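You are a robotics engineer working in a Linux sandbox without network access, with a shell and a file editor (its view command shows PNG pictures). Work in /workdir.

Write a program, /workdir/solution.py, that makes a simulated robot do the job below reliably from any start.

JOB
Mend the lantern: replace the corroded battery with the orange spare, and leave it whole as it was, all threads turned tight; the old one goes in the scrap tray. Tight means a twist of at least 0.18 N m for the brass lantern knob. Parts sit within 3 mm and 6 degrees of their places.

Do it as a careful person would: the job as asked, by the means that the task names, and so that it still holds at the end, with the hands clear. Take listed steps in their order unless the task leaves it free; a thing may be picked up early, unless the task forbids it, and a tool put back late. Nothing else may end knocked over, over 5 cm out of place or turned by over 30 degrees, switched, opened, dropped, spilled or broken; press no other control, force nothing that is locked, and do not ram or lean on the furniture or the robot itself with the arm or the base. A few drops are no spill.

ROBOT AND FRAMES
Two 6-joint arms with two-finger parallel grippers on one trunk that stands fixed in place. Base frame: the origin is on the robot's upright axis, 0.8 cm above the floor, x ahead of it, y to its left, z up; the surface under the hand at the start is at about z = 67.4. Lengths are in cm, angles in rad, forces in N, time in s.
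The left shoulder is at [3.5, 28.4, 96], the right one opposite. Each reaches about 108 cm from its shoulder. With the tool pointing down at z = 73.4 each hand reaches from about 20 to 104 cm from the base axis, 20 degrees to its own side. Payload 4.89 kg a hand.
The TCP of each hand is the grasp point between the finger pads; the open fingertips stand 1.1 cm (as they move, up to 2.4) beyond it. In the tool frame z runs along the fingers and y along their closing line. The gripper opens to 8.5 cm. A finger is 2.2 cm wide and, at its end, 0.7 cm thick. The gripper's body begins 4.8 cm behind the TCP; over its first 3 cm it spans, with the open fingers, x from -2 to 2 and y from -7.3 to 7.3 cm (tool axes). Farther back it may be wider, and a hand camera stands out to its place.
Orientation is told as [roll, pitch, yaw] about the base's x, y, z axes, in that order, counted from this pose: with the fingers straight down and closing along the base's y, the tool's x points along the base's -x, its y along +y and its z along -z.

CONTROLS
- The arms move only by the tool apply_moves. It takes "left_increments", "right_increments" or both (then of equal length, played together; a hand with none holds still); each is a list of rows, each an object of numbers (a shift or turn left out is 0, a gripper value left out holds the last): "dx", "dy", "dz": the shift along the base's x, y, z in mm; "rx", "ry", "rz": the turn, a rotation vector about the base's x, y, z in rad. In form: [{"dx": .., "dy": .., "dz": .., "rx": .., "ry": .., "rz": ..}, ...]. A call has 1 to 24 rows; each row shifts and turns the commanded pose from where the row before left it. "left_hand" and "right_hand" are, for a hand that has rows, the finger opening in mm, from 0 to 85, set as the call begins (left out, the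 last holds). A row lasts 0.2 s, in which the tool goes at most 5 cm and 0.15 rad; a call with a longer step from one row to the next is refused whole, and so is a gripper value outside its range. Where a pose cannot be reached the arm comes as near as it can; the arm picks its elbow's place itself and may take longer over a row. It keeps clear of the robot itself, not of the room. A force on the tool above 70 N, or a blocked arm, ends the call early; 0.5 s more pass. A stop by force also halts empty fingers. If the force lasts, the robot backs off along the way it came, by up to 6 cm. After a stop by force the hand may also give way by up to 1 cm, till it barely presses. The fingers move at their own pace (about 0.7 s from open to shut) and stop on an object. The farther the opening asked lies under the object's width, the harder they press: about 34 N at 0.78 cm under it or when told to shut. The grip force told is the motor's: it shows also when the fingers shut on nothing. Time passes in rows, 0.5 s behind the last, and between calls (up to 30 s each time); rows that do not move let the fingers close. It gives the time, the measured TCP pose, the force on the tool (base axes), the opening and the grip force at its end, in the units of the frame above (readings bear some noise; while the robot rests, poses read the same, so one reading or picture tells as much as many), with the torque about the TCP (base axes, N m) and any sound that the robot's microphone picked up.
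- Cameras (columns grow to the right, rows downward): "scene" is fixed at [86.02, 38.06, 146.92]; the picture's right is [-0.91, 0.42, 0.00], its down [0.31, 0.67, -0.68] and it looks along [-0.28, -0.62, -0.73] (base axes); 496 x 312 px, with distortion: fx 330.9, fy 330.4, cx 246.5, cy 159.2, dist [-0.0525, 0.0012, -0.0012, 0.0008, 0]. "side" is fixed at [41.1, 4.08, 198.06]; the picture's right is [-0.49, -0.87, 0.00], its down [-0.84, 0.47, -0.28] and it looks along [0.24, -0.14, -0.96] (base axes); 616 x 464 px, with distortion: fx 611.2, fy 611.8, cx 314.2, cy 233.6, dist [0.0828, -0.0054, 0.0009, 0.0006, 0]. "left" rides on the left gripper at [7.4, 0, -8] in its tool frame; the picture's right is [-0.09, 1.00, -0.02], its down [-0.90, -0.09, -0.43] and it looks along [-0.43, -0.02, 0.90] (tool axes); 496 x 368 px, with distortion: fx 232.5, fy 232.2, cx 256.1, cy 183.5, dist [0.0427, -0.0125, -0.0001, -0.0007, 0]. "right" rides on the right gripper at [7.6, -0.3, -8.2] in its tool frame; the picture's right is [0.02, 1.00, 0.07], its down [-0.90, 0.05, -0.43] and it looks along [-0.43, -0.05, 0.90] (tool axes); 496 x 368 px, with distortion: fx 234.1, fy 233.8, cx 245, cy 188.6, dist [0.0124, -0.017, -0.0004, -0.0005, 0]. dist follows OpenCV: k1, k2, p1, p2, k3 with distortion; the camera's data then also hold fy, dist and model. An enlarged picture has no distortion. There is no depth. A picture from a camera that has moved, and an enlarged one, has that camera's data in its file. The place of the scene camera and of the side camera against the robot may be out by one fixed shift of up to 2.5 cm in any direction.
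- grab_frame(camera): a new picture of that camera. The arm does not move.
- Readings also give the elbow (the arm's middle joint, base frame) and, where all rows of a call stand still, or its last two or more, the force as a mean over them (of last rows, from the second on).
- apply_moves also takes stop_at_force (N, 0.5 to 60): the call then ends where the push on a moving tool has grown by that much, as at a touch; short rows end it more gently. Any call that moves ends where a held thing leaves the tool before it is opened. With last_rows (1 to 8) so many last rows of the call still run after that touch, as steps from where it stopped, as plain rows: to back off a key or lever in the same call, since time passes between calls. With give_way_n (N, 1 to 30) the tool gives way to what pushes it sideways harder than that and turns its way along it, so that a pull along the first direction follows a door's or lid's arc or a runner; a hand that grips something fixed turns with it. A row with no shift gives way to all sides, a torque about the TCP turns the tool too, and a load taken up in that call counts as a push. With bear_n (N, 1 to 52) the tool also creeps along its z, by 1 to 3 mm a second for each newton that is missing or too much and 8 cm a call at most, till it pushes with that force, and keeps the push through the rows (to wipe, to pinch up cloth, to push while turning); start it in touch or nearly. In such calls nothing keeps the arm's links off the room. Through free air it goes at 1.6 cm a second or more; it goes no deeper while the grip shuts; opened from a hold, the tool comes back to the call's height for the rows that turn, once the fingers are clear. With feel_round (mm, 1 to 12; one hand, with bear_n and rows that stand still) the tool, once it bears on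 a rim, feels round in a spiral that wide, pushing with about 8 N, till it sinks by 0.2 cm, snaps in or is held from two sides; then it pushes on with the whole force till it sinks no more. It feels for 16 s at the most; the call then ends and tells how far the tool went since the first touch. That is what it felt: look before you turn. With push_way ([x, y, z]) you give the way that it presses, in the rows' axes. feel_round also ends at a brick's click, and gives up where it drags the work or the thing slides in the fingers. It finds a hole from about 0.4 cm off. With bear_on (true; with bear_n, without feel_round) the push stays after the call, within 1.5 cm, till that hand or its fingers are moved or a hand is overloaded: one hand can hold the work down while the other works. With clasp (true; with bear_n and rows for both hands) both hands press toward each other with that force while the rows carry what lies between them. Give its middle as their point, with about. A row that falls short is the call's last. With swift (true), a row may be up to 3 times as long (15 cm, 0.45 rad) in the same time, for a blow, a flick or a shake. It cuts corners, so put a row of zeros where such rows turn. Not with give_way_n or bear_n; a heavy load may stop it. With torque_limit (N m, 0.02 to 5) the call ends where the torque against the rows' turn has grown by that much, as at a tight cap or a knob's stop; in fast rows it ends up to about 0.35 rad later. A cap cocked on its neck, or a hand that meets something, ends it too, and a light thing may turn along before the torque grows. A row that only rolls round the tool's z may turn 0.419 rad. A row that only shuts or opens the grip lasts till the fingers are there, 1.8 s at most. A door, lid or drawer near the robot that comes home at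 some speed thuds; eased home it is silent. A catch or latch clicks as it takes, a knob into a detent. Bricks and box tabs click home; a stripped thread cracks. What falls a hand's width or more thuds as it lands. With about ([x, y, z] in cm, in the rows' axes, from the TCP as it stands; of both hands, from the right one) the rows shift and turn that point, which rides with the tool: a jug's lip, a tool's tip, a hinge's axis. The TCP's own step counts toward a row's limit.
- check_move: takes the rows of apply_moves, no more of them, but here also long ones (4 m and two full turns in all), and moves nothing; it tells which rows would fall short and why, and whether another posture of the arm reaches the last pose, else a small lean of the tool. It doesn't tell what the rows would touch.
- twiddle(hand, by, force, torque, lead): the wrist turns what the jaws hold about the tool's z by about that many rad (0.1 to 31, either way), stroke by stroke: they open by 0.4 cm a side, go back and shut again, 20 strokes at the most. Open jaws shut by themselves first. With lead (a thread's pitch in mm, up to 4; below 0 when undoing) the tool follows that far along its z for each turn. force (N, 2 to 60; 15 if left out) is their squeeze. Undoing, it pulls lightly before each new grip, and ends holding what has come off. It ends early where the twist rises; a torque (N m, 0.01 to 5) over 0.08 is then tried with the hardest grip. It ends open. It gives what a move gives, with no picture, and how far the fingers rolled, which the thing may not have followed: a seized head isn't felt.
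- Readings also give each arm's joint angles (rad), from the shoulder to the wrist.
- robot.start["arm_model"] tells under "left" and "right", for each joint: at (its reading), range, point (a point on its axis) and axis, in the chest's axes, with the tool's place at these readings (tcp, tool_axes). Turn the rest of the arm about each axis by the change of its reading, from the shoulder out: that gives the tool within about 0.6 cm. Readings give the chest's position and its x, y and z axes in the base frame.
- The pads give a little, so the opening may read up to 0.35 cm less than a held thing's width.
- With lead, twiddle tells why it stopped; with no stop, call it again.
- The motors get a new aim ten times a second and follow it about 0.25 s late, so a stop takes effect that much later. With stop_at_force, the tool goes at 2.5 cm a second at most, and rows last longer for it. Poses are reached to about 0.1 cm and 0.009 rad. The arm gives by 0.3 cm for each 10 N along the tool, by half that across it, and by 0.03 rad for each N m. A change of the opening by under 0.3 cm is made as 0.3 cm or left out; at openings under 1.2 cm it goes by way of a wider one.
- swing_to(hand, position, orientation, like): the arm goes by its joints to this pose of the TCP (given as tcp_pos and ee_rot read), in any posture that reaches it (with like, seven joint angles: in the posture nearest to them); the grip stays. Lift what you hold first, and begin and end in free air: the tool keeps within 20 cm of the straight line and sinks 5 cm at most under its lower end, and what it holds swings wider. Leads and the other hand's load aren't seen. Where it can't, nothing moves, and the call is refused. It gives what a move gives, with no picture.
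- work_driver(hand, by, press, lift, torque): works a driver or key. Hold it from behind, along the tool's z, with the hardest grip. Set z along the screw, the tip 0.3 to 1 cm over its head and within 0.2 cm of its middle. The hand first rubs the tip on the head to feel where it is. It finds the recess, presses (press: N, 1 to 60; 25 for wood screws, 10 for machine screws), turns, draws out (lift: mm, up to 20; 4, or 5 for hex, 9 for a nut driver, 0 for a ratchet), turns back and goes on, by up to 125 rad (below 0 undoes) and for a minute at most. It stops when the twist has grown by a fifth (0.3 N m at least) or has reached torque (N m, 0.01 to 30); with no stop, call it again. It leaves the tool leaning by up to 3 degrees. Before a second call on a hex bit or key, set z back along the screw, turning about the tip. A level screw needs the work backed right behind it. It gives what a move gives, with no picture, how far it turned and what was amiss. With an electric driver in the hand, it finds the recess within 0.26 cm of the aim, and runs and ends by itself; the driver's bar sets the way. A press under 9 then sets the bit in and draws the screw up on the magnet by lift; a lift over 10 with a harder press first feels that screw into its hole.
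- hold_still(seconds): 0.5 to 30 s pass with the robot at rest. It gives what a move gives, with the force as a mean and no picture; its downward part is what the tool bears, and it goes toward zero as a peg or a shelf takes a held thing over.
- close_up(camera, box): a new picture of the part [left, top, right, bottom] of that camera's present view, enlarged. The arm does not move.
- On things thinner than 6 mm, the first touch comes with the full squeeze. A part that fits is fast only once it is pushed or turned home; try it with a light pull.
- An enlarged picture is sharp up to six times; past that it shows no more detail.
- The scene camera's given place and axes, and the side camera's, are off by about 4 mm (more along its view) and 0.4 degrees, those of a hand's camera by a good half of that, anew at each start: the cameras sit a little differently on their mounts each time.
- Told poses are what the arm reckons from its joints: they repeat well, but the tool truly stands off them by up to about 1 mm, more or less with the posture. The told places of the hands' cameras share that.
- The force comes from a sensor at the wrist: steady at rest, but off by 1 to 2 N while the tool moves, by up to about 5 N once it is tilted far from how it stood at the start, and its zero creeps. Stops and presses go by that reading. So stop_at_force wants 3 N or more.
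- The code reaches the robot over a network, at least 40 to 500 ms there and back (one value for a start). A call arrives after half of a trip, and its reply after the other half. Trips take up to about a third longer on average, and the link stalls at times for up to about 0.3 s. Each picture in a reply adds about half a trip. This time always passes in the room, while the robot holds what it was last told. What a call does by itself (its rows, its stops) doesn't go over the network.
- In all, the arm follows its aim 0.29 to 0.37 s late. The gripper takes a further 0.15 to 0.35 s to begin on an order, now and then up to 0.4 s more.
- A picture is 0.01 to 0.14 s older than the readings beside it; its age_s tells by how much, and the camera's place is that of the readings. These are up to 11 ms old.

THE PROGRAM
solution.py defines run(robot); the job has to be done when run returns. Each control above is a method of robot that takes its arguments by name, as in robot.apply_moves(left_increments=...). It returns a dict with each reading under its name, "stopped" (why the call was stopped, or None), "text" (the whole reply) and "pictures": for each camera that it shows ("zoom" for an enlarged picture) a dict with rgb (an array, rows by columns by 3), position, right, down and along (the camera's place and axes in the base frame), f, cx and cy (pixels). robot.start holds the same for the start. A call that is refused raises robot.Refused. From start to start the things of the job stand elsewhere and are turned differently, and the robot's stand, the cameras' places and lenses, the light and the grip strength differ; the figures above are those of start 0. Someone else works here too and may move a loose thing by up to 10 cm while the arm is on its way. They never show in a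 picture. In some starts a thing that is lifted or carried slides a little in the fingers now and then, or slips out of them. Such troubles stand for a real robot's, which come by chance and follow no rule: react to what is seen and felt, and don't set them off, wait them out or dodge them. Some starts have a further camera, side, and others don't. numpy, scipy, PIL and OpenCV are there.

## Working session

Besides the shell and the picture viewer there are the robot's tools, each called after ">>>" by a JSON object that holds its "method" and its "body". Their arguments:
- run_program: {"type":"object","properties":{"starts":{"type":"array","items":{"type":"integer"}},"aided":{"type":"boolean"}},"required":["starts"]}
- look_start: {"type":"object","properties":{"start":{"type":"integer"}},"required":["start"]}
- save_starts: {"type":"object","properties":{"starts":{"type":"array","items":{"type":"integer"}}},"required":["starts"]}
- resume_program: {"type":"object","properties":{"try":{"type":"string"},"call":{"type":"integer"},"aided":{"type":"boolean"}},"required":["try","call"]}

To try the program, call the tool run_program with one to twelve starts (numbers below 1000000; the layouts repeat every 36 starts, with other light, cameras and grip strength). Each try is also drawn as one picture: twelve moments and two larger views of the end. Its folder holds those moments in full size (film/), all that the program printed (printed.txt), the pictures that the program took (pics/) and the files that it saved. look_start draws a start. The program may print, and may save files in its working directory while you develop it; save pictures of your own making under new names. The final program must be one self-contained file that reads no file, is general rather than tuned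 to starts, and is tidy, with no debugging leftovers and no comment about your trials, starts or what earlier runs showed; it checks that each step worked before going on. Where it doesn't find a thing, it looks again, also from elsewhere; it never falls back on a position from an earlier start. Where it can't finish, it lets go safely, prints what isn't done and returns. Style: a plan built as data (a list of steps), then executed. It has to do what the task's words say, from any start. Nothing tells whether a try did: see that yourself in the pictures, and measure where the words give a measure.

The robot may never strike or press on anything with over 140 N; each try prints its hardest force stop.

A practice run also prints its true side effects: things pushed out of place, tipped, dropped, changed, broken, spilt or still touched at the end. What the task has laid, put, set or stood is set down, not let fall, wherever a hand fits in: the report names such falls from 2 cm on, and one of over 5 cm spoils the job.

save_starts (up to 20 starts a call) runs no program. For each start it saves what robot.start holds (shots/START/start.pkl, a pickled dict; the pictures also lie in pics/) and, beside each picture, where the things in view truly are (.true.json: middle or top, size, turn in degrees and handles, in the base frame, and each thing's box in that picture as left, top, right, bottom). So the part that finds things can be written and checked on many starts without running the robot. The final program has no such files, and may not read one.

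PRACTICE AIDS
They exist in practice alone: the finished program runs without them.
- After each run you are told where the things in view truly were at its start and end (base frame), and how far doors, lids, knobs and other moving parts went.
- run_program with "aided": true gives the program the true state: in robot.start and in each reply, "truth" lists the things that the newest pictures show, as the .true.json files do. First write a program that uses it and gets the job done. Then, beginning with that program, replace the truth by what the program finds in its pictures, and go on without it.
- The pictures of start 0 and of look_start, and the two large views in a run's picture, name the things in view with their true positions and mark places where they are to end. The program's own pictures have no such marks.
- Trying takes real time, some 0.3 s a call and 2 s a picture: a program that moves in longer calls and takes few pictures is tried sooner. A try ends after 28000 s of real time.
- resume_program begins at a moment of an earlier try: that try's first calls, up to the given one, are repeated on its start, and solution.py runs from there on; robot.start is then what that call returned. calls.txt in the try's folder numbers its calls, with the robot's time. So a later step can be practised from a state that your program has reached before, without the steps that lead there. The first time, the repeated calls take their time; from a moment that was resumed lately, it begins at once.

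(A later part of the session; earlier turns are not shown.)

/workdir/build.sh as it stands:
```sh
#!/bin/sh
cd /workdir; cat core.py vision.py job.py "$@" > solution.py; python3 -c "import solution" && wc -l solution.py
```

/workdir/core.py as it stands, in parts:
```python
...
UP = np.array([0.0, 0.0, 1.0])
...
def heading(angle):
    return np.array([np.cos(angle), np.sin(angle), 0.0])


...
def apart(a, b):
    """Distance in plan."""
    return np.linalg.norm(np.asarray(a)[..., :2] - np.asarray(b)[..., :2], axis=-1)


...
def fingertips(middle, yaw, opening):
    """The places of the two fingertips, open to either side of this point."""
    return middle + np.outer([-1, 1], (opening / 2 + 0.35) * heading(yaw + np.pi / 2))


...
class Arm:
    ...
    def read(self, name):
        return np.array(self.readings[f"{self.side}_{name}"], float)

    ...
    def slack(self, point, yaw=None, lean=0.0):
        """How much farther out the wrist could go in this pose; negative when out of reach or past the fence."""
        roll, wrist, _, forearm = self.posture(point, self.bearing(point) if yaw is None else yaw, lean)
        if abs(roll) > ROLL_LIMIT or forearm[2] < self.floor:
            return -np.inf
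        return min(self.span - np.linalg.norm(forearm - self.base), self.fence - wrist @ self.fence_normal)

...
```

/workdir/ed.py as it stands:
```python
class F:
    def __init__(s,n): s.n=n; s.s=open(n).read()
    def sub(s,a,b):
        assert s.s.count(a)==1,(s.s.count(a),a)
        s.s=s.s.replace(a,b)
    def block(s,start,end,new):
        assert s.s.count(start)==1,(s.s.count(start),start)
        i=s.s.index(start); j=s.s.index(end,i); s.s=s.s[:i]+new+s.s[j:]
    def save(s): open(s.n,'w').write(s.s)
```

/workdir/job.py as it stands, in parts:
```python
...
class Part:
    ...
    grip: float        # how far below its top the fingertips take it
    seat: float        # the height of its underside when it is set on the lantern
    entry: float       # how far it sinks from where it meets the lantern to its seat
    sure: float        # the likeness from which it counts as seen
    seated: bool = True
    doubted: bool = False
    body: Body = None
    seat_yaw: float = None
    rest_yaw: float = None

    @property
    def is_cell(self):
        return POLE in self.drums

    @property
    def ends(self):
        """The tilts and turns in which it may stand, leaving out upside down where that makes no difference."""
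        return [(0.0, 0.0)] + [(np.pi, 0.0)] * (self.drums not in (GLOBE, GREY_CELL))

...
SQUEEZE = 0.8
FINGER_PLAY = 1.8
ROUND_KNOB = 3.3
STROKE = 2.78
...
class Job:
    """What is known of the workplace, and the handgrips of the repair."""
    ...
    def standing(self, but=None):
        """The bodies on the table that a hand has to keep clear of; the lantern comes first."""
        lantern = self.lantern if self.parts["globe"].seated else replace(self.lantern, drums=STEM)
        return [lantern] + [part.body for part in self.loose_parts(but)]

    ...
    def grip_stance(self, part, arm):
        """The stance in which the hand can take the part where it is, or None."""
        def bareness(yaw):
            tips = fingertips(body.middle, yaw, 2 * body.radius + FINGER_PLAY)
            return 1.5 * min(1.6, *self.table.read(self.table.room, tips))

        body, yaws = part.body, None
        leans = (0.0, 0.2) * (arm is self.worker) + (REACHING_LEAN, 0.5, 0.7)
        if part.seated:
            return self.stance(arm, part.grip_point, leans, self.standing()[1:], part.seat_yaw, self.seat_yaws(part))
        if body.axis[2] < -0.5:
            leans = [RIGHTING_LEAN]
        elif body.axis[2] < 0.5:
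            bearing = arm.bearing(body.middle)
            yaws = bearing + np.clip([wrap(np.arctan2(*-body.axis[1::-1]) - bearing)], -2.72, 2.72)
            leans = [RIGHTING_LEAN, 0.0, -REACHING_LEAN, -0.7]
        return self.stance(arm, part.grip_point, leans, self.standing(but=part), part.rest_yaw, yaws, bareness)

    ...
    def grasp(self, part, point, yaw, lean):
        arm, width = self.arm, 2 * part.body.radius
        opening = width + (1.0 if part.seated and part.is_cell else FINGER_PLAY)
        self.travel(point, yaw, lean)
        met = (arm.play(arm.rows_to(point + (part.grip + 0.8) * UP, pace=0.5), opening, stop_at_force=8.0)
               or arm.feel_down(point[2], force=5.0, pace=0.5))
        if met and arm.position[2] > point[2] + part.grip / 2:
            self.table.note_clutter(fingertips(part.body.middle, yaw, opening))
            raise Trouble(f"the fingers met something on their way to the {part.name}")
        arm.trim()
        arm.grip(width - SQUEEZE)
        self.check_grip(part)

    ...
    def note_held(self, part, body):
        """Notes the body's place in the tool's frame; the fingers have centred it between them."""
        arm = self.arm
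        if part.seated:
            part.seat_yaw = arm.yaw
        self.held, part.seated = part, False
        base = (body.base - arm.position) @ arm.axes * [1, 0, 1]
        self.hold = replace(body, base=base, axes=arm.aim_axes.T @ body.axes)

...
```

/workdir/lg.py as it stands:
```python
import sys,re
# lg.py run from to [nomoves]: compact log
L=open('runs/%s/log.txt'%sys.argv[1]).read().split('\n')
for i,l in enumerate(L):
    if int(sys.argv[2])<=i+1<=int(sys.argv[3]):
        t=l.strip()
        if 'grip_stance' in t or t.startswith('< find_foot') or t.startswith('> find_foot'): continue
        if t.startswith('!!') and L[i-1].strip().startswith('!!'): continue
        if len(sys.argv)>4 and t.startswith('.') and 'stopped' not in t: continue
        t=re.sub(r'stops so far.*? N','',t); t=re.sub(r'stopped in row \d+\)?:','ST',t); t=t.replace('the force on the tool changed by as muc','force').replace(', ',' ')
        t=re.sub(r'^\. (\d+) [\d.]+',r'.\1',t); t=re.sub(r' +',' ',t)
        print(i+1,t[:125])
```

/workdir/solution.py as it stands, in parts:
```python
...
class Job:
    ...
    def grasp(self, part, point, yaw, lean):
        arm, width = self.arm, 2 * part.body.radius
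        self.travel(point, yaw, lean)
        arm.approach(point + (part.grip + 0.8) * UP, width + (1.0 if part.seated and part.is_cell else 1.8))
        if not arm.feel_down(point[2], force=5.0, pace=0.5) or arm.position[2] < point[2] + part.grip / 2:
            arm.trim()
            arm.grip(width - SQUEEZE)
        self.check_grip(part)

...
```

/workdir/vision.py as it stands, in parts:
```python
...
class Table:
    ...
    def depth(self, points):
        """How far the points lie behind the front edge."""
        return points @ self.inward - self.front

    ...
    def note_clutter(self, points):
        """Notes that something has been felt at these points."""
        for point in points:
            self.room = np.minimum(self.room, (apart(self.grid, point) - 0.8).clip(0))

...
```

View /workdir/v/a.png

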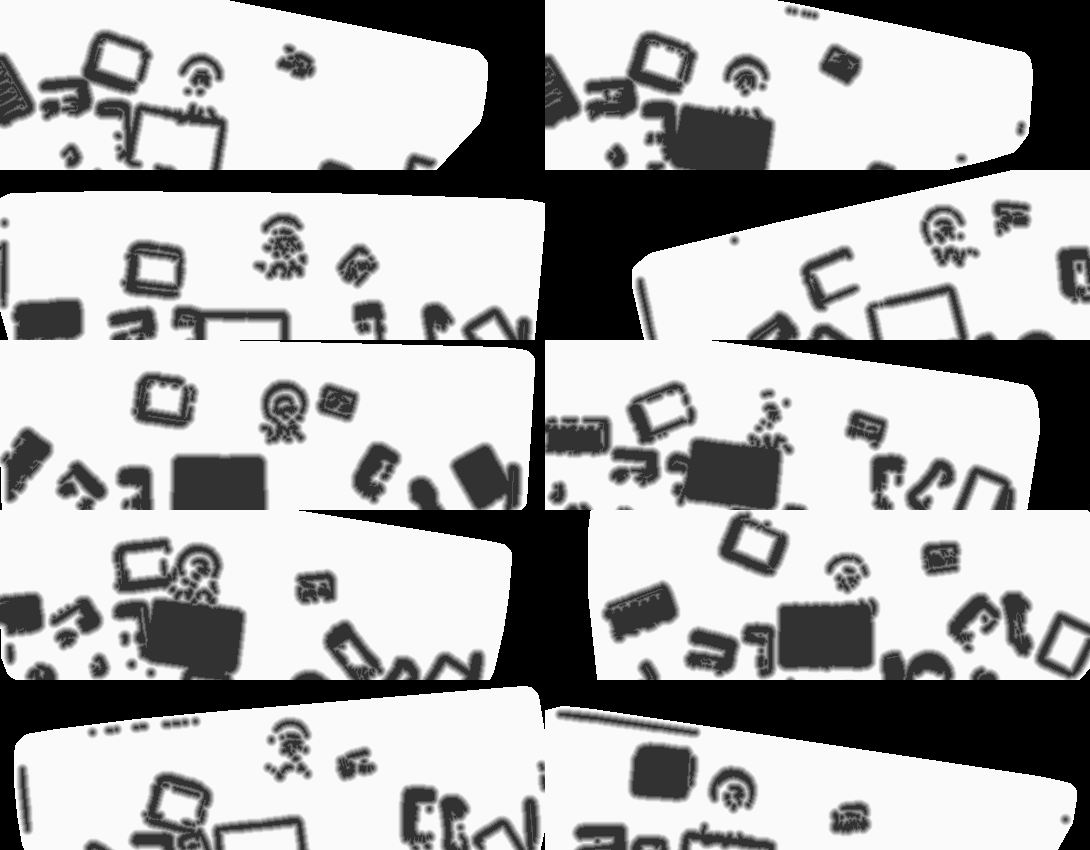

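```bash
cd /workdir && cp core_v3.py core.py && cp vision_v3.py vision.py && python3 - <<'E'
from ed import F
j=F('job.py')
j.sub('''        def bareness(yaw):
            tips = fingertips(body.middle, yaw, 2 * body.radius + FINGER_PLAY)
            return 1.5 * min(1.6, *self.table.read(self.table.room, tips))
''','''        def merit(yaw):
            """Favours bare table under the fingertips, and shuns the yaws at which they have met something."""
            tips = body.middle + np.outer([-1, 1], (body.radius + 1.25) * heading(yaw + np.pi / 2))
            bare = self.table.read(self.table.room, tips).min().clip(0.8, 1.6)
            return 3 * bare - 4 * sum(np.cos(yaw - bad) ** 4 for bad in part.bad_yaws)
''')
j.sub('yaws, bareness)','yaws, merit)')
j.sub('FINGER_PLAY = 1.8\n','')
j.sub('else FINGER_PLAY)','else 1.8)')
j.sub('''            self.table.note_clutter(fingertips(part.body.middle, yaw, opening))
''','''            part.bad_yaws.append(yaw)
''')
j.sub('''    rest_yaw: float = None
''','''    rest_yaw: float = None
    bad_yaws: list = field(default_factory=list)
''')
j.sub('''        self.held, part.seated = part, False
''','''        self.held, part.seated, part.bad_yaws = part, False, []
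''')
j.save()
E
cat > inj3.py <<'E'


# ---- practice only: sets parts down close to other things
_fs=Job.free_spots; _sdn=Job.set_down; _N=[0,False]
def _free(self,shared):
    if _N[1]:
        rng=np.random.default_rng(int(1000*sum(self.arm.robot.start['left_tcp_pos']))+_N[0])
        spots=self.table.grid[::2,::2].reshape(-1,3)*[1,1,0]+self.lantern.base*UP
        room=self.table.read(self.table.room,spots); r=self.hold.radius
        ok=(room>r+0.3)&(room<r+1.0)&(self.table.read(self.table.inset,spots)>4)&(apart(spots,self.tray)>5.2+r)&(apart(spots,self.lantern.base)<24)&(apart(spots,self.lantern.base)>5.5+r)&(self.table.depth(spots)<17)
        for b in self.standing()[1:]: ok&=apart(spots,b.middle)>b.radius+r+3.5
        for s in rng.permutation(spots[ok]):
            if self.worker.slack(s+20*UP)>1: _N[2:]=[s]; yield s
    yield from _fs(self,shared)
_st=Job.stance
def _stance(self,arm,tcp_for,leans,avoid,*a):
    if not _N[1]: return _st(self,arm,tcp_for,leans,avoid,*a)
    m=lambda yaw:self.table.read(self.table.room,_N[2]+np.outer([-1,1],(self.hold.radius+1.2)*heading(yaw+np.pi/2))).min()
    r=_st(self,arm,tcp_for,leans,avoid,None,None,lambda y:3*m(y))
    return r if r and m(r[1])>1.2 else None
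def _set(self,*a,**k):
    _N[0]+=1; _N[1]=_N[0]<=3; p=self.held
    try: _sdn(self,*a,**k)
    finally: _N[1]=False
    p.rest_yaw=None
Job.free_spots,Job.stance,Job.set_down=_free,_stance,_set
E
./build.sh dev.py inj3.py; awk 'length>120' core.py vision.py job.py
```

```text
1553 solution.py
```

>>> {"method": "run_program", "body": {"starts": [216,218,219,221,223,227], "aided": true}}

```text
start 216: the program ran to its end; ended at 634 s after 264 calls; force stops 0; side effects: none; picture: runs/030_start216/film.png
truly, at the start (base frame, cm): cast lantern foot middle [84.7, -15.0, 72.9], turned -37.0 degrees; clear lantern globe middle [84.7, -15.0, 72.2], turned -37.0 degrees; solar lantern hood middle [84.7, -15.0, 76.1], turned -37.0 degrees; orange spare middle [79.1, 9.1, 71.0], turned 138.0 degrees; brass lantern knob middle [84.7, -15.0, 78.1], turned 175.0 degrees; corroded battery middle [83.7, -14.2, 72.5], turned -37.0 degrees; scrap top [80.3, -36.1, 67.8], turned -107.0 degrees; spare cell holder middle [80.9, 8.6, 68.7], turned -120.0 degrees; scrap tray middle [80.3, -36.1, 68.5], turned -107.0 degrees; battery tester middle [89.3, -49.2, 68.8], turned -85.0 degrees; tester jaw middle [91.1, -51.9, 69.7], slid to 0.0 (shut 0.9, open 0.0); tachometer button middle [97.0, -37.1, 70.2], slid to -0.0 (shut 0.0, open 0.2); optical tachometer middle [98.1, -37.1, 68.8], turned -87.0 degrees; battery middle [86.9, -64.7, 68.5], turned -60.0 degrees
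truly, at the end (base frame, cm): cast lantern foot middle [84.9, -15.0, 72.9], turned -37.0 degrees; clear lantern globe middle [84.9, -15.1, 72.2], turned -54.0 degrees; solar lantern hood middle [84.8, -15.1, 76.1], turned -78.0 degrees; orange spare middle [83.9, -14.3, 72.5], turned 75.0 degrees; brass lantern knob middle [84.9, -15.0, 78.1], turned 95.0 degrees; corroded battery middle [80.8, -36.3, 68.4], turned 61.0 degrees; scrap top [80.4, -36.1, 67.8], turned -107.0 degrees
truly, parts that move: tester jaw slides from 9 (shut) to 0 (open) mm: 0 at the start, 0 to 0 on the way, 0 at the end; tachometer button slides from 0 (shut) to 2 (open) mm: -0 at the start, -0 to -0 on the way, -0 at the end; light meter power button slides from 0 (shut) to 2 (open) mm: -0 at the start, -0 to -0 on the way, -0 at the end
The knob is tightened to 0.34 N m.
The lantern is mended.

start 218: the program ran to its end; ended at 724 s after 290 calls; force stops 0; side effects: none; picture: runs/030_start218/film.png
truly, at the start (base frame, cm): cast lantern foot middle [81.4, 5.7, 75.9], turned -87.0 degrees; clear lantern globe middle [81.4, 5.7, 75.2], turned -87.0 degrees; solar lantern hood middle [81.4, 5.7, 78.9], turned -87.0 degrees; orange spare middle [87.8, 23.3, 74.1], turned -80.0 degrees; brass lantern knob middle [81.4, 5.7, 80.8], turned -87.0 degrees; corroded battery middle [81.4, 7.0, 75.5], turned -87.0 degrees; scrap top [88.9, -26.4, 71.1], turned -97.0 degrees; scrap tray middle [88.9, -26.4, 71.8], turned -97.0 degrees; spare cell holder middle [88.3, 24.6, 71.9], turned -43.0 degrees
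truly, at the end (base frame, cm): cast lantern foot middle [81.5, 5.7, 75.9], turned -88.0 degrees; clear lantern globe middle [81.4, 5.7, 75.2], turned -48.0 degrees; solar lantern hood middle [81.4, 5.7, 78.9], turned 57.0 degrees; orange spare middle [81.4, 6.9, 75.5], turned -164.0 degrees; brass lantern knob middle [81.5, 5.7, 80.8], turned 67.0 degrees; corroded battery middle [89.5, -26.4, 71.7], turned 69.0 degrees; scrap top [88.9, -26.4, 71.1], turned -97.0 degrees
truly, parts that move: light meter power button slides from 0 (shut) to 2 (open) mm: -0 at the start, -0 to -0 on the way, -0 at the end; tachometer button slides from 0 (shut) to 2 (open) mm: -0 at the start, -0 to -0 on the way, -0 at the end; copper pickup ring turns from -20 (shut) to 20 (open) degrees: 0.7 at the start, 0.7 to 0.7 on the way, 0.7 at the end; flashlight button slides from 0 (shut) to 2 (open) mm: -0 at the start, -0 to -0 on the way, -0 at the end; tester jaw slides from 8 (shut) to 0 (open) mm: 0 at the start, 0 to 0 on the way, 0 at the end
The knob is tightened to 0.34 N m.
The lantern is mended.

start 219: the program ran to its end; ended at 1031 s after 479 calls; force stops 0; side effects: gl knob on the floor; picture: runs/030_start219/film.png
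truly, at the start (base frame, cm): cast lantern foot middle [79.9, 34.5, 72.9], turned -77.0 degrees; clear lantern globe middle [79.9, 34.5, 72.3], turned -77.0 degrees; solar lantern hood middle [79.9, 34.5, 75.8], turned -77.0 degrees; orange spare middle [78.5, 49.1, 71.2], turned -29.0 degrees; brass lantern knob middle [79.9, 34.5, 77.7], turned -77.0 degrees; corroded battery middle [79.6, 35.7, 72.5], turned -77.0 degrees; scrap top [91.6, 6.6, 68.2], turned -68.0 degrees; spare cell holder middle [76.7, 51.5, 69.0], turned -95.0 degrees
truly, at the end (base frame, cm): cast lantern foot middle [80.0, 34.5, 72.9], turned -77.0 degrees; clear lantern globe middle [80.0, 34.5, 72.3], turned -77.0 degrees; solar lantern hood middle [80.0, 34.5, 75.8], turned -77.0 degrees; orange spare middle [78.5, 49.1, 71.2], turned -29.0 degrees; brass lantern knob middle [15.2, -39.7, 1.1], turned -124.0 degrees; corroded battery middle [79.7, 35.7, 72.5], turned -77.0 degrees; scrap top [91.6, 6.6, 68.2], turned -68.0 degrees; spare cell holder middle [76.7, 51.5, 69.0], turned -95.0 degrees
truly, parts that move: copper pickup ring turns from -20 (shut) to 20 (open) degrees: -0 at the start, -0 to -0 on the way, -0 at the end; pickup leads turns from -4 (shut) to 30 (open) degrees: 0 at the start, 0 to 0 on the way, 0 at the end; tachometer button slides from 0 (shut) to 2 (open) mm: -0 at the start, -0 to -0 on the way, -0 at the end; tester jaw slides from 8 (shut) to 0 (open) mm: 0 at the start, 0 to 0 on the way, 0 at the end; toy robot body turns from -16 (shut) to 16 (open) degrees: 0 at the start, 0 to 0 on the way, 0 at the end; light meter power button slides from 0 (shut) to 2 (open) mm: -0 at the start, -0 to -0 on the way, -0 at the end; flashlight button slides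 from 0 (shut) to 2 (open) mm: -0 at the start, -0 to -0 on the way, -0 at the end
Trouble: stopped in row 9 (left hand): the held thing left the tool; the commanded pose is now the measured one
Trouble: the knob is not to be found
Trouble: the knob is not to be found
Trouble: the knob is not to be found
Not done: put the knob aside; put the hood aside; put the globe aside; lay the old battery in the scrap tray; put the spare in; put the globe back; put the hood back; set the knob on the rod; screw the knob tight; stand the lantern where it was; look the work over; take the hands away.

start 221: the program ran to its end; ended at 629 s after 262 calls; force stops 0; side effects: none; picture: runs/030_start221/film.png
truly, at the start (base frame, cm): cast lantern foot middle [73.4, 37.9, 69.8], turned -69.0 degrees; clear lantern globe middle [73.4, 37.9, 69.1], turned -69.0 degrees; solar lantern hood middle [73.4, 37.9, 72.7], turned -69.0 degrees; orange spare middle [70.0, 50.2, 68.1], turned 34.0 degrees; brass lantern knob middle [73.4, 37.9, 74.6], turned 39.0 degrees; corroded battery middle [73.0, 39.0, 69.4], turned -69.0 degrees; scrap top [83.6, 11.8, 65.2], turned -111.0 degrees; spare cell holder middle [69.7, 50.0, 66.0], turned -59.0 degrees; scrap tray middle [83.6, 11.8, 65.9], turned -111.0 degrees
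truly, at the end (base frame, cm): cast lantern foot middle [73.4, 37.8, 69.8], turned -76.0 degrees; clear lantern globe middle [73.4, 37.8, 69.1], turned -114.0 degrees; solar lantern hood middle [73.4, 37.8, 72.7], turned -122.0 degrees; orange spare middle [73.1, 39.0, 69.4], turned -58.0 degrees; brass lantern knob middle [73.4, 37.8, 74.5], turned -83.0 degrees; corroded battery middle [83.5, 12.5, 65.8], turned -159.0 degrees; scrap top [83.6, 11.8, 65.2], turned -111.0 degrees; spare cell holder middle [69.7, 50.0, 66.0], turned -59.0 degrees
truly, parts that move: copper pickup ring turns from -20 (shut) to 20 (open) degrees: -2.7 at the start, -2.7 to -2.7 on the way, -2.7 at the end; pickup leads turns from -4 (shut) to 30 (open) degrees: -1.2 at the start, -1.2 to -1.2 on the way, -1.2 at the end; tachometer button slides from 0 (shut) to 2 (open) mm: -0 at the start, -0 to -0 on the way, -0 at the end; tester jaw slides from 8 (shut) to 0 (open) mm: 0 at the start, 0 to 0 on the way, 0 at the end
The knob is tightened to 0.37 N m.
The lantern is mended.

start 223: the program ran to its end; ended at 675 s after 290 calls; force stops 0; side effects: none; picture: runs/030_start223/film.png
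truly, at the start (base frame, cm): cast lantern foot middle [83.0, -8.9, 72.1], turned -63.0 degrees; clear lantern globe middle [83.0, -8.9, 71.5], turned -63.0 degrees; solar lantern hood middle [83.0, -8.9, 75.0], turned -63.0 degrees; orange spare middle [86.3, 13.8, 70.4], turned 77.0 degrees; brass lantern knob middle [83.0, -8.9, 76.9], turned -41.0 degrees; corroded battery middle [82.5, -7.8, 71.8], turned -63.0 degrees; scrap top [82.5, -36.3, 67.6], turned -69.0 degrees; scrap tray middle [82.5, -36.3, 68.3], turned -69.0 degrees; spare cell holder middle [86.8, 15.4, 68.3], turned -108.0 degrees
truly, at the end (base frame, cm): cast lantern foot middle [83.1, -9.1, 72.1], turned -63.0 degrees; clear lantern globe middle [83.2, -9.1, 71.5], turned -68.0 degrees; solar lantern hood middle [83.2, -9.1, 75.0], turned -82.0 degrees; orange spare middle [82.6, -8.0, 71.8], turned -13.0 degrees; brass lantern knob middle [83.1, -9.1, 76.8], turned -56.0 degrees; corroded battery middle [82.3, -36.1, 68.2], turned 61.0 degrees; scrap top [82.6, -36.3, 67.6], turned -69.0 degrees
truly, parts that move: pickup leads turns from -4 (shut) to 30 (open) degrees: 0.6 at the start, 0.6 to 0.6 on the way, 0.6 at the end; copper pickup ring turns from -20 (shut) to 20 (open) degrees: 0.6 at the start, 0.6 to 0.6 on the way, 0.6 at the end; tachometer button slides from 0 (shut) to 2 (open) mm: -0 at the start, -0 to -0 on the way, -0 at the end; light meter power button slides from 0 (shut) to 2 (open) mm: -0 at the start, -0 to -0 on the way, -0 at the end; flashlight button slides from 0 (shut) to 2 (open) mm: -0 at the start, -0 to -0 on the way, -0 at the end; tester jaw slides from 9 (shut) to 0 (open) mm: 0 at the start, 0 to 0 on the way, 0 at the end
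The knob is tightened to 0.29 N m.
The lantern is mended.

start 227: the program ran to its end; ended at 751 s after 278 calls; force stops 0; side effects: none; picture: runs/030_start227/film.png
truly, at the start (base frame, cm): cast lantern foot middle [78.5, -15.4, 74.5], turned -116.0 degrees; clear lantern globe middle [78.5, -15.4, 73.7], turned -116.0 degrees; solar lantern hood middle [78.5, -15.4, 77.5], turned -116.0 degrees; orange spare middle [82.9, 11.0, 72.6], turned -30.0 degrees; brass lantern knob middle [78.5, -15.4, 79.5], turned 37.0 degrees; corroded battery middle [79.0, -14.3, 74.0], turned -116.0 degrees; scrap top [77.8, -28.9, 69.5], turned -83.0 degrees; scrap tray middle [77.8, -28.9, 70.2], turned -83.0 degrees
truly, at the end (base frame, cm): cast lantern foot middle [78.4, -15.3, 74.5], turned -116.0 degrees; clear lantern globe middle [78.4, -15.3, 73.7], turned -72.0 degrees; solar lantern hood middle [78.4, -15.4, 77.5], turned -137.0 degrees; orange spare middle [78.9, -14.2, 74.0], turned -171.0 degrees; brass lantern knob middle [78.4, -15.3, 79.4], turned 86.0 degrees; corroded battery middle [78.5, -29.0, 70.1], turned -114.0 degrees; scrap top [77.8, -28.9, 69.5], turned -83.0 degrees
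truly, parts that move: tachometer button slides from 0 (shut) to 2 (open) mm: -0 at the start, -0 to -0 on the way, -0 at the end; pickup leads turns from -4 (shut) to 30 (open) degrees: 0.3 at the start, 0.3 to 0.3 on the way, 0.3 at the end; copper pickup ring turns from -20 (shut) to 20 (open) degrees: 0.1 at the start, 0.1 to 0.1 on the way, 0.1 at the end; light meter power button slides from 0 (shut) to 2 (open) mm: -0 at the start, -0 to -0 on the way, -0 at the end; tester jaw slides from 8 (shut) to 0 (open) mm: 0 at the start, 0 to 0 on the way, 0 at the end
The knob is tightened to 0.34 N m.
The lantern is mended.
```

```bash
cd /workdir; grep -n "left the tool" runs/030_start219/log.txt | head -2 | cut -c1-200; python3 lg.py 030_start219 95 140
```

```text
107:   . 83 203.7 l [75.02, 29.94, 82.8] [0.0, 1.785] F [-0.3, 0.4, -0.5] T -0.01 w 0.0 heard: thud, thud, thud stopped in row 9: the held thing left the tool; the comman
108:   !! lower stopped in row 9 (left hand): the held thing left the tool; the commanded pose is now the measured one
95 .77 l [79.91 34.45 80.28] [-0.002 -2.702] F [-0.5 0.2 -0.1] T -0.01 w 3.33
96 .78 l [79.91 34.51 80.36] [-0.002 2.852] F [-1.9 1.3 7.6] T 0.0 w 2.16
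97 .79 l [79.87 34.48 80.65] [-0.002 2.853] F [-0.8 0.2 -1.0] T -0.01 w 2.16
98 .80 l [79.88 34.47 80.93] [-0.002 2.853] F [-0.6 0.5 -1.2] T -0.02 w 2.16
99 .81 l [79.9 34.48 81.29] [-0.002 2.853] F [-0.7 0.3 -0.7] T -0.01 w 2.16
100 .82 l [79.9 34.45 81.86] [-0.002 2.853] F [-0.5 0.0 -1.3] T -0.02 w 2.16
101 > note_held knob B[79.87 34.45 78.85]
102 HOLD B[-0.02 0. 3.01][ 0. 0. -1.] -0.0
103 > put_aside knob
104 > take knob
105 > set_down
106 > lower [74.99 29.99 70.95] 0.72 0.00
107 .83 l [75.02 29.94 82.8] [0.0 1.785] F [-0.3 0.4 -0.5] T -0.01 w 0.0 heard: thud thud thud ST the held thing left the tool; t
108 !! lower stopped in row 9 (left hand): the held thing left the tool; the commanded pose is now the measured one
111 > recover
112 .84 l [75.02 29.95 82.8] [0.0 1.789] F [-0.6 0.5 -0.5] T -0.01 w 0.0
113 .85 l [75.02 29.95 82.8] [0.0 1.789] F [-0.5 0.4 -0.6] T 0.0 w 1.41
114 > seen_seated knob
115 > sight_knob 1.79
117 .86 l [79.84 34.46 82.17] [0.002 1.784] F [-0.8 -0.1 -0.4] T 0.01 w 8.52
118 < best_near v20 1.50 = (0.48,B[79.95 34.45 67.94])
120 < sight_knob = (0.10,0.75)
121 < seen_seated = False
122 > put_aside knob
123 > take knob
129 > confirm knob (B[75.02 29.97 67.94]) 0.58
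130 .88 l [75.0 29.98 82.18] [-0.001 -0.818] F [-0.4 0.4 0.1] T -0.01 w 8.52
131 .90 l [75.0 29.97 82.2] [-0.002 0.583] F [-0.4 0.5 -0.4] T -0.01 w 8.52
132 likely (0.11,B[76.02 30.59 67.94])
133 < confirm = False
134 > search knob
135 .92 l [75.01 29.94 89.77] [0.002 0.017] F [-0.8 0.6 -0.4] T -0.02 w 8.52
136 likely (0.30,B[82.82 37.92 69.56][ 0. 0. -1.])
137 likely (0.29,B[81.47 31.47 67.94])
138 likely (0.42,B[82.49 37.71 69.03][0.78 0.63 0. ])
139 likely (0.36,B[69.88 29.38 69.03][0.99 0.17 0. ])
140 > confirm knob (B[82.42 37.81 69.03][0.86 0.51 0. ],B[82.45 37.78 69.03][0.84 0.55 0. ],B[82.47 37.74 69.03][0.81 0.59 0. ],B
```

```bash
cd /workdir && for r in 019 020 022 023 026 027 028 029 030; do grep -H "^ *\. .*left the tool" runs/${r}_*/log.txt | sed 's/stopped in/ST/; s/the held thing.*//; s/  */ /g' | cut -c6-170; done; ls -d runs/{019,020,022,023,024,025,026,027,028,029,030}_* | wc -l
```

```text
020_start0/log.txt: . 237 635.7 r [84.91, -14.81, 82.5] [-0.002, 2.953] F [0.1, -0.4, 0.0] T -0.01 w 3.27 ST row 2: 
020_start2/log.txt: . 139 324.6 l [81.45, 5.72, 87.59] [0.0, -0.843] F [0.4, 0.1, 0.3] T 0.0 w 0.55 ST row 2): 
020_start2/log.txt: . 364 788.8 l [80.26, 20.52, 87.77] [-0.007, -1.368] F [1.2, 0.0, 0.8] T -0.01 w 0.55 heard: thud ST row 1): 
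022_start85/log.txt: . 230 585.7 l [76.05, 13.24, 81.98] [-0.002, 2.574] F [-0.3, -0.1, -0.2] T -0.01 w 8.48 ST row 3): 
022_start87/log.txt: . 258 721.7 l [80.05, 7.39, 84.98] [-0.005, 2.517] F [0.0, 0.5, -0.6] T 0.0 w 8.53 ST row 3): 
022_start91/log.txt: . 75 195.9 l [81.24, 23.92, 78.4] [0.001, 2.587] F [-0.4, 0.2, 0.0] T 0.01 w 0.0 heard: thud ST row 7: 
022_start91/log.txt: . 139 352.0 l [89.03, 27.97, 75.58] [0.002, 0.689] F [-0.1, -0.2, 0.1] T 0.01 w 4.25 ST row 1): 
023_start117/log.txt: . 85 198.9 r [85.67, -7.4, 88.03] [-0.002, 2.829] F [0.2, 0.5, 0.2] T 0.0 w 0.0 ST row 5): 
027_start180/log.txt: . 81 229.0 r [74.71, -18.56, 71.76] [0.002, 0.141] F [-0.1, -0.4, 0.4] T -0.01 w 0.0 ST row 2d): 
027_start180/log.txt: . 230 602.5 r [74.73, -18.45, 76.04] [0.0, 0.141] F [-0.7, -1.2, -0.1] T 0.0 w 1.34 ST row 6): 
027_start180/log.txt: . 241 628.3 r [75.13, -18.61, 75.79] [0.002, 0.143] F [-0.4, -0.8, -0.1] T 0.0 w 1.44 ST row 5): 
027_start198/log.txt: . 116 298.0 l [76.59, -12.66, 83.24] [0.002, -2.578] F [0.0, 1.2, -0.9] T -0.02 w 0.39 heard: thud, thud ST row 1): 
027_start198/log.txt: . 311 794.1 l [75.15, 5.95, 78.56] [-0.002, 2.477] F [0.0, 0.5, -1.2] T 0.0 w 8.52 ST row 3): 
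027_start199/log.txt: . 127 305.8 l [87.49, 6.62, 81.6] [0.004, -2.494] F [0.3, 0.2, 0.4] T -0.02 w 0.45 heard: thud ST row 1): 
030_start219/log.txt: . 83 203.7 l [75.02, 29.94, 82.8] [0.0, 1.785] F [-0.3, 0.4, -0.5] T -0.01 w 0.0 heard: thud, thud, thud ST row 9: 
77
```

```bash
cd /workdir && python3 - <<'E'
from ed import F
j=F('job.py')
if 'part.seat_yaw += ' not in j.s:
    j.sub('''            part.seat_yaw = arm.yaw
        self.held''','''            part.seat_yaw = arm.yaw
        elif None not in (part.seat_yaw, part.rest_yaw):
            part.seat_yaw += arm.yaw - part.rest_yaw
        self.held''')
    j.save()
E
./build.sh; awk 'length>120' solution.py; grep -n "truth\|open(\|pickle\|_log\|start [0-9]" solution.py; python3 -m pyflakes solution.py 2>/dev/null; grep -n -A12 "def note_held" solution.py
```

```text
1462 solution.py
1072:    def note_held(self, part, body):
1073-        """Notes the body's place in the tool's frame; the fingers have centred it between them."""
1074-        arm = self.arm
1075-        if part.seated:
1076-            part.seat_yaw = arm.yaw
1077-        elif None not in (part.seat_yaw, part.rest_yaw):
1078-            part.seat_yaw += arm.yaw - part.rest_yaw
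1079-        self.held, part.seated, part.bad_yaws = part, False, []
1080-        base = (body.base - arm.position) @ arm.axes * [1, 0, 1]
1081-        self.hold = replace(body, base=base, axes=arm.aim_axes.T @ body.axes)
1082-
1083-    def carried(self, point, axes):
1084-        """The held body with the tool in this pose."""
```

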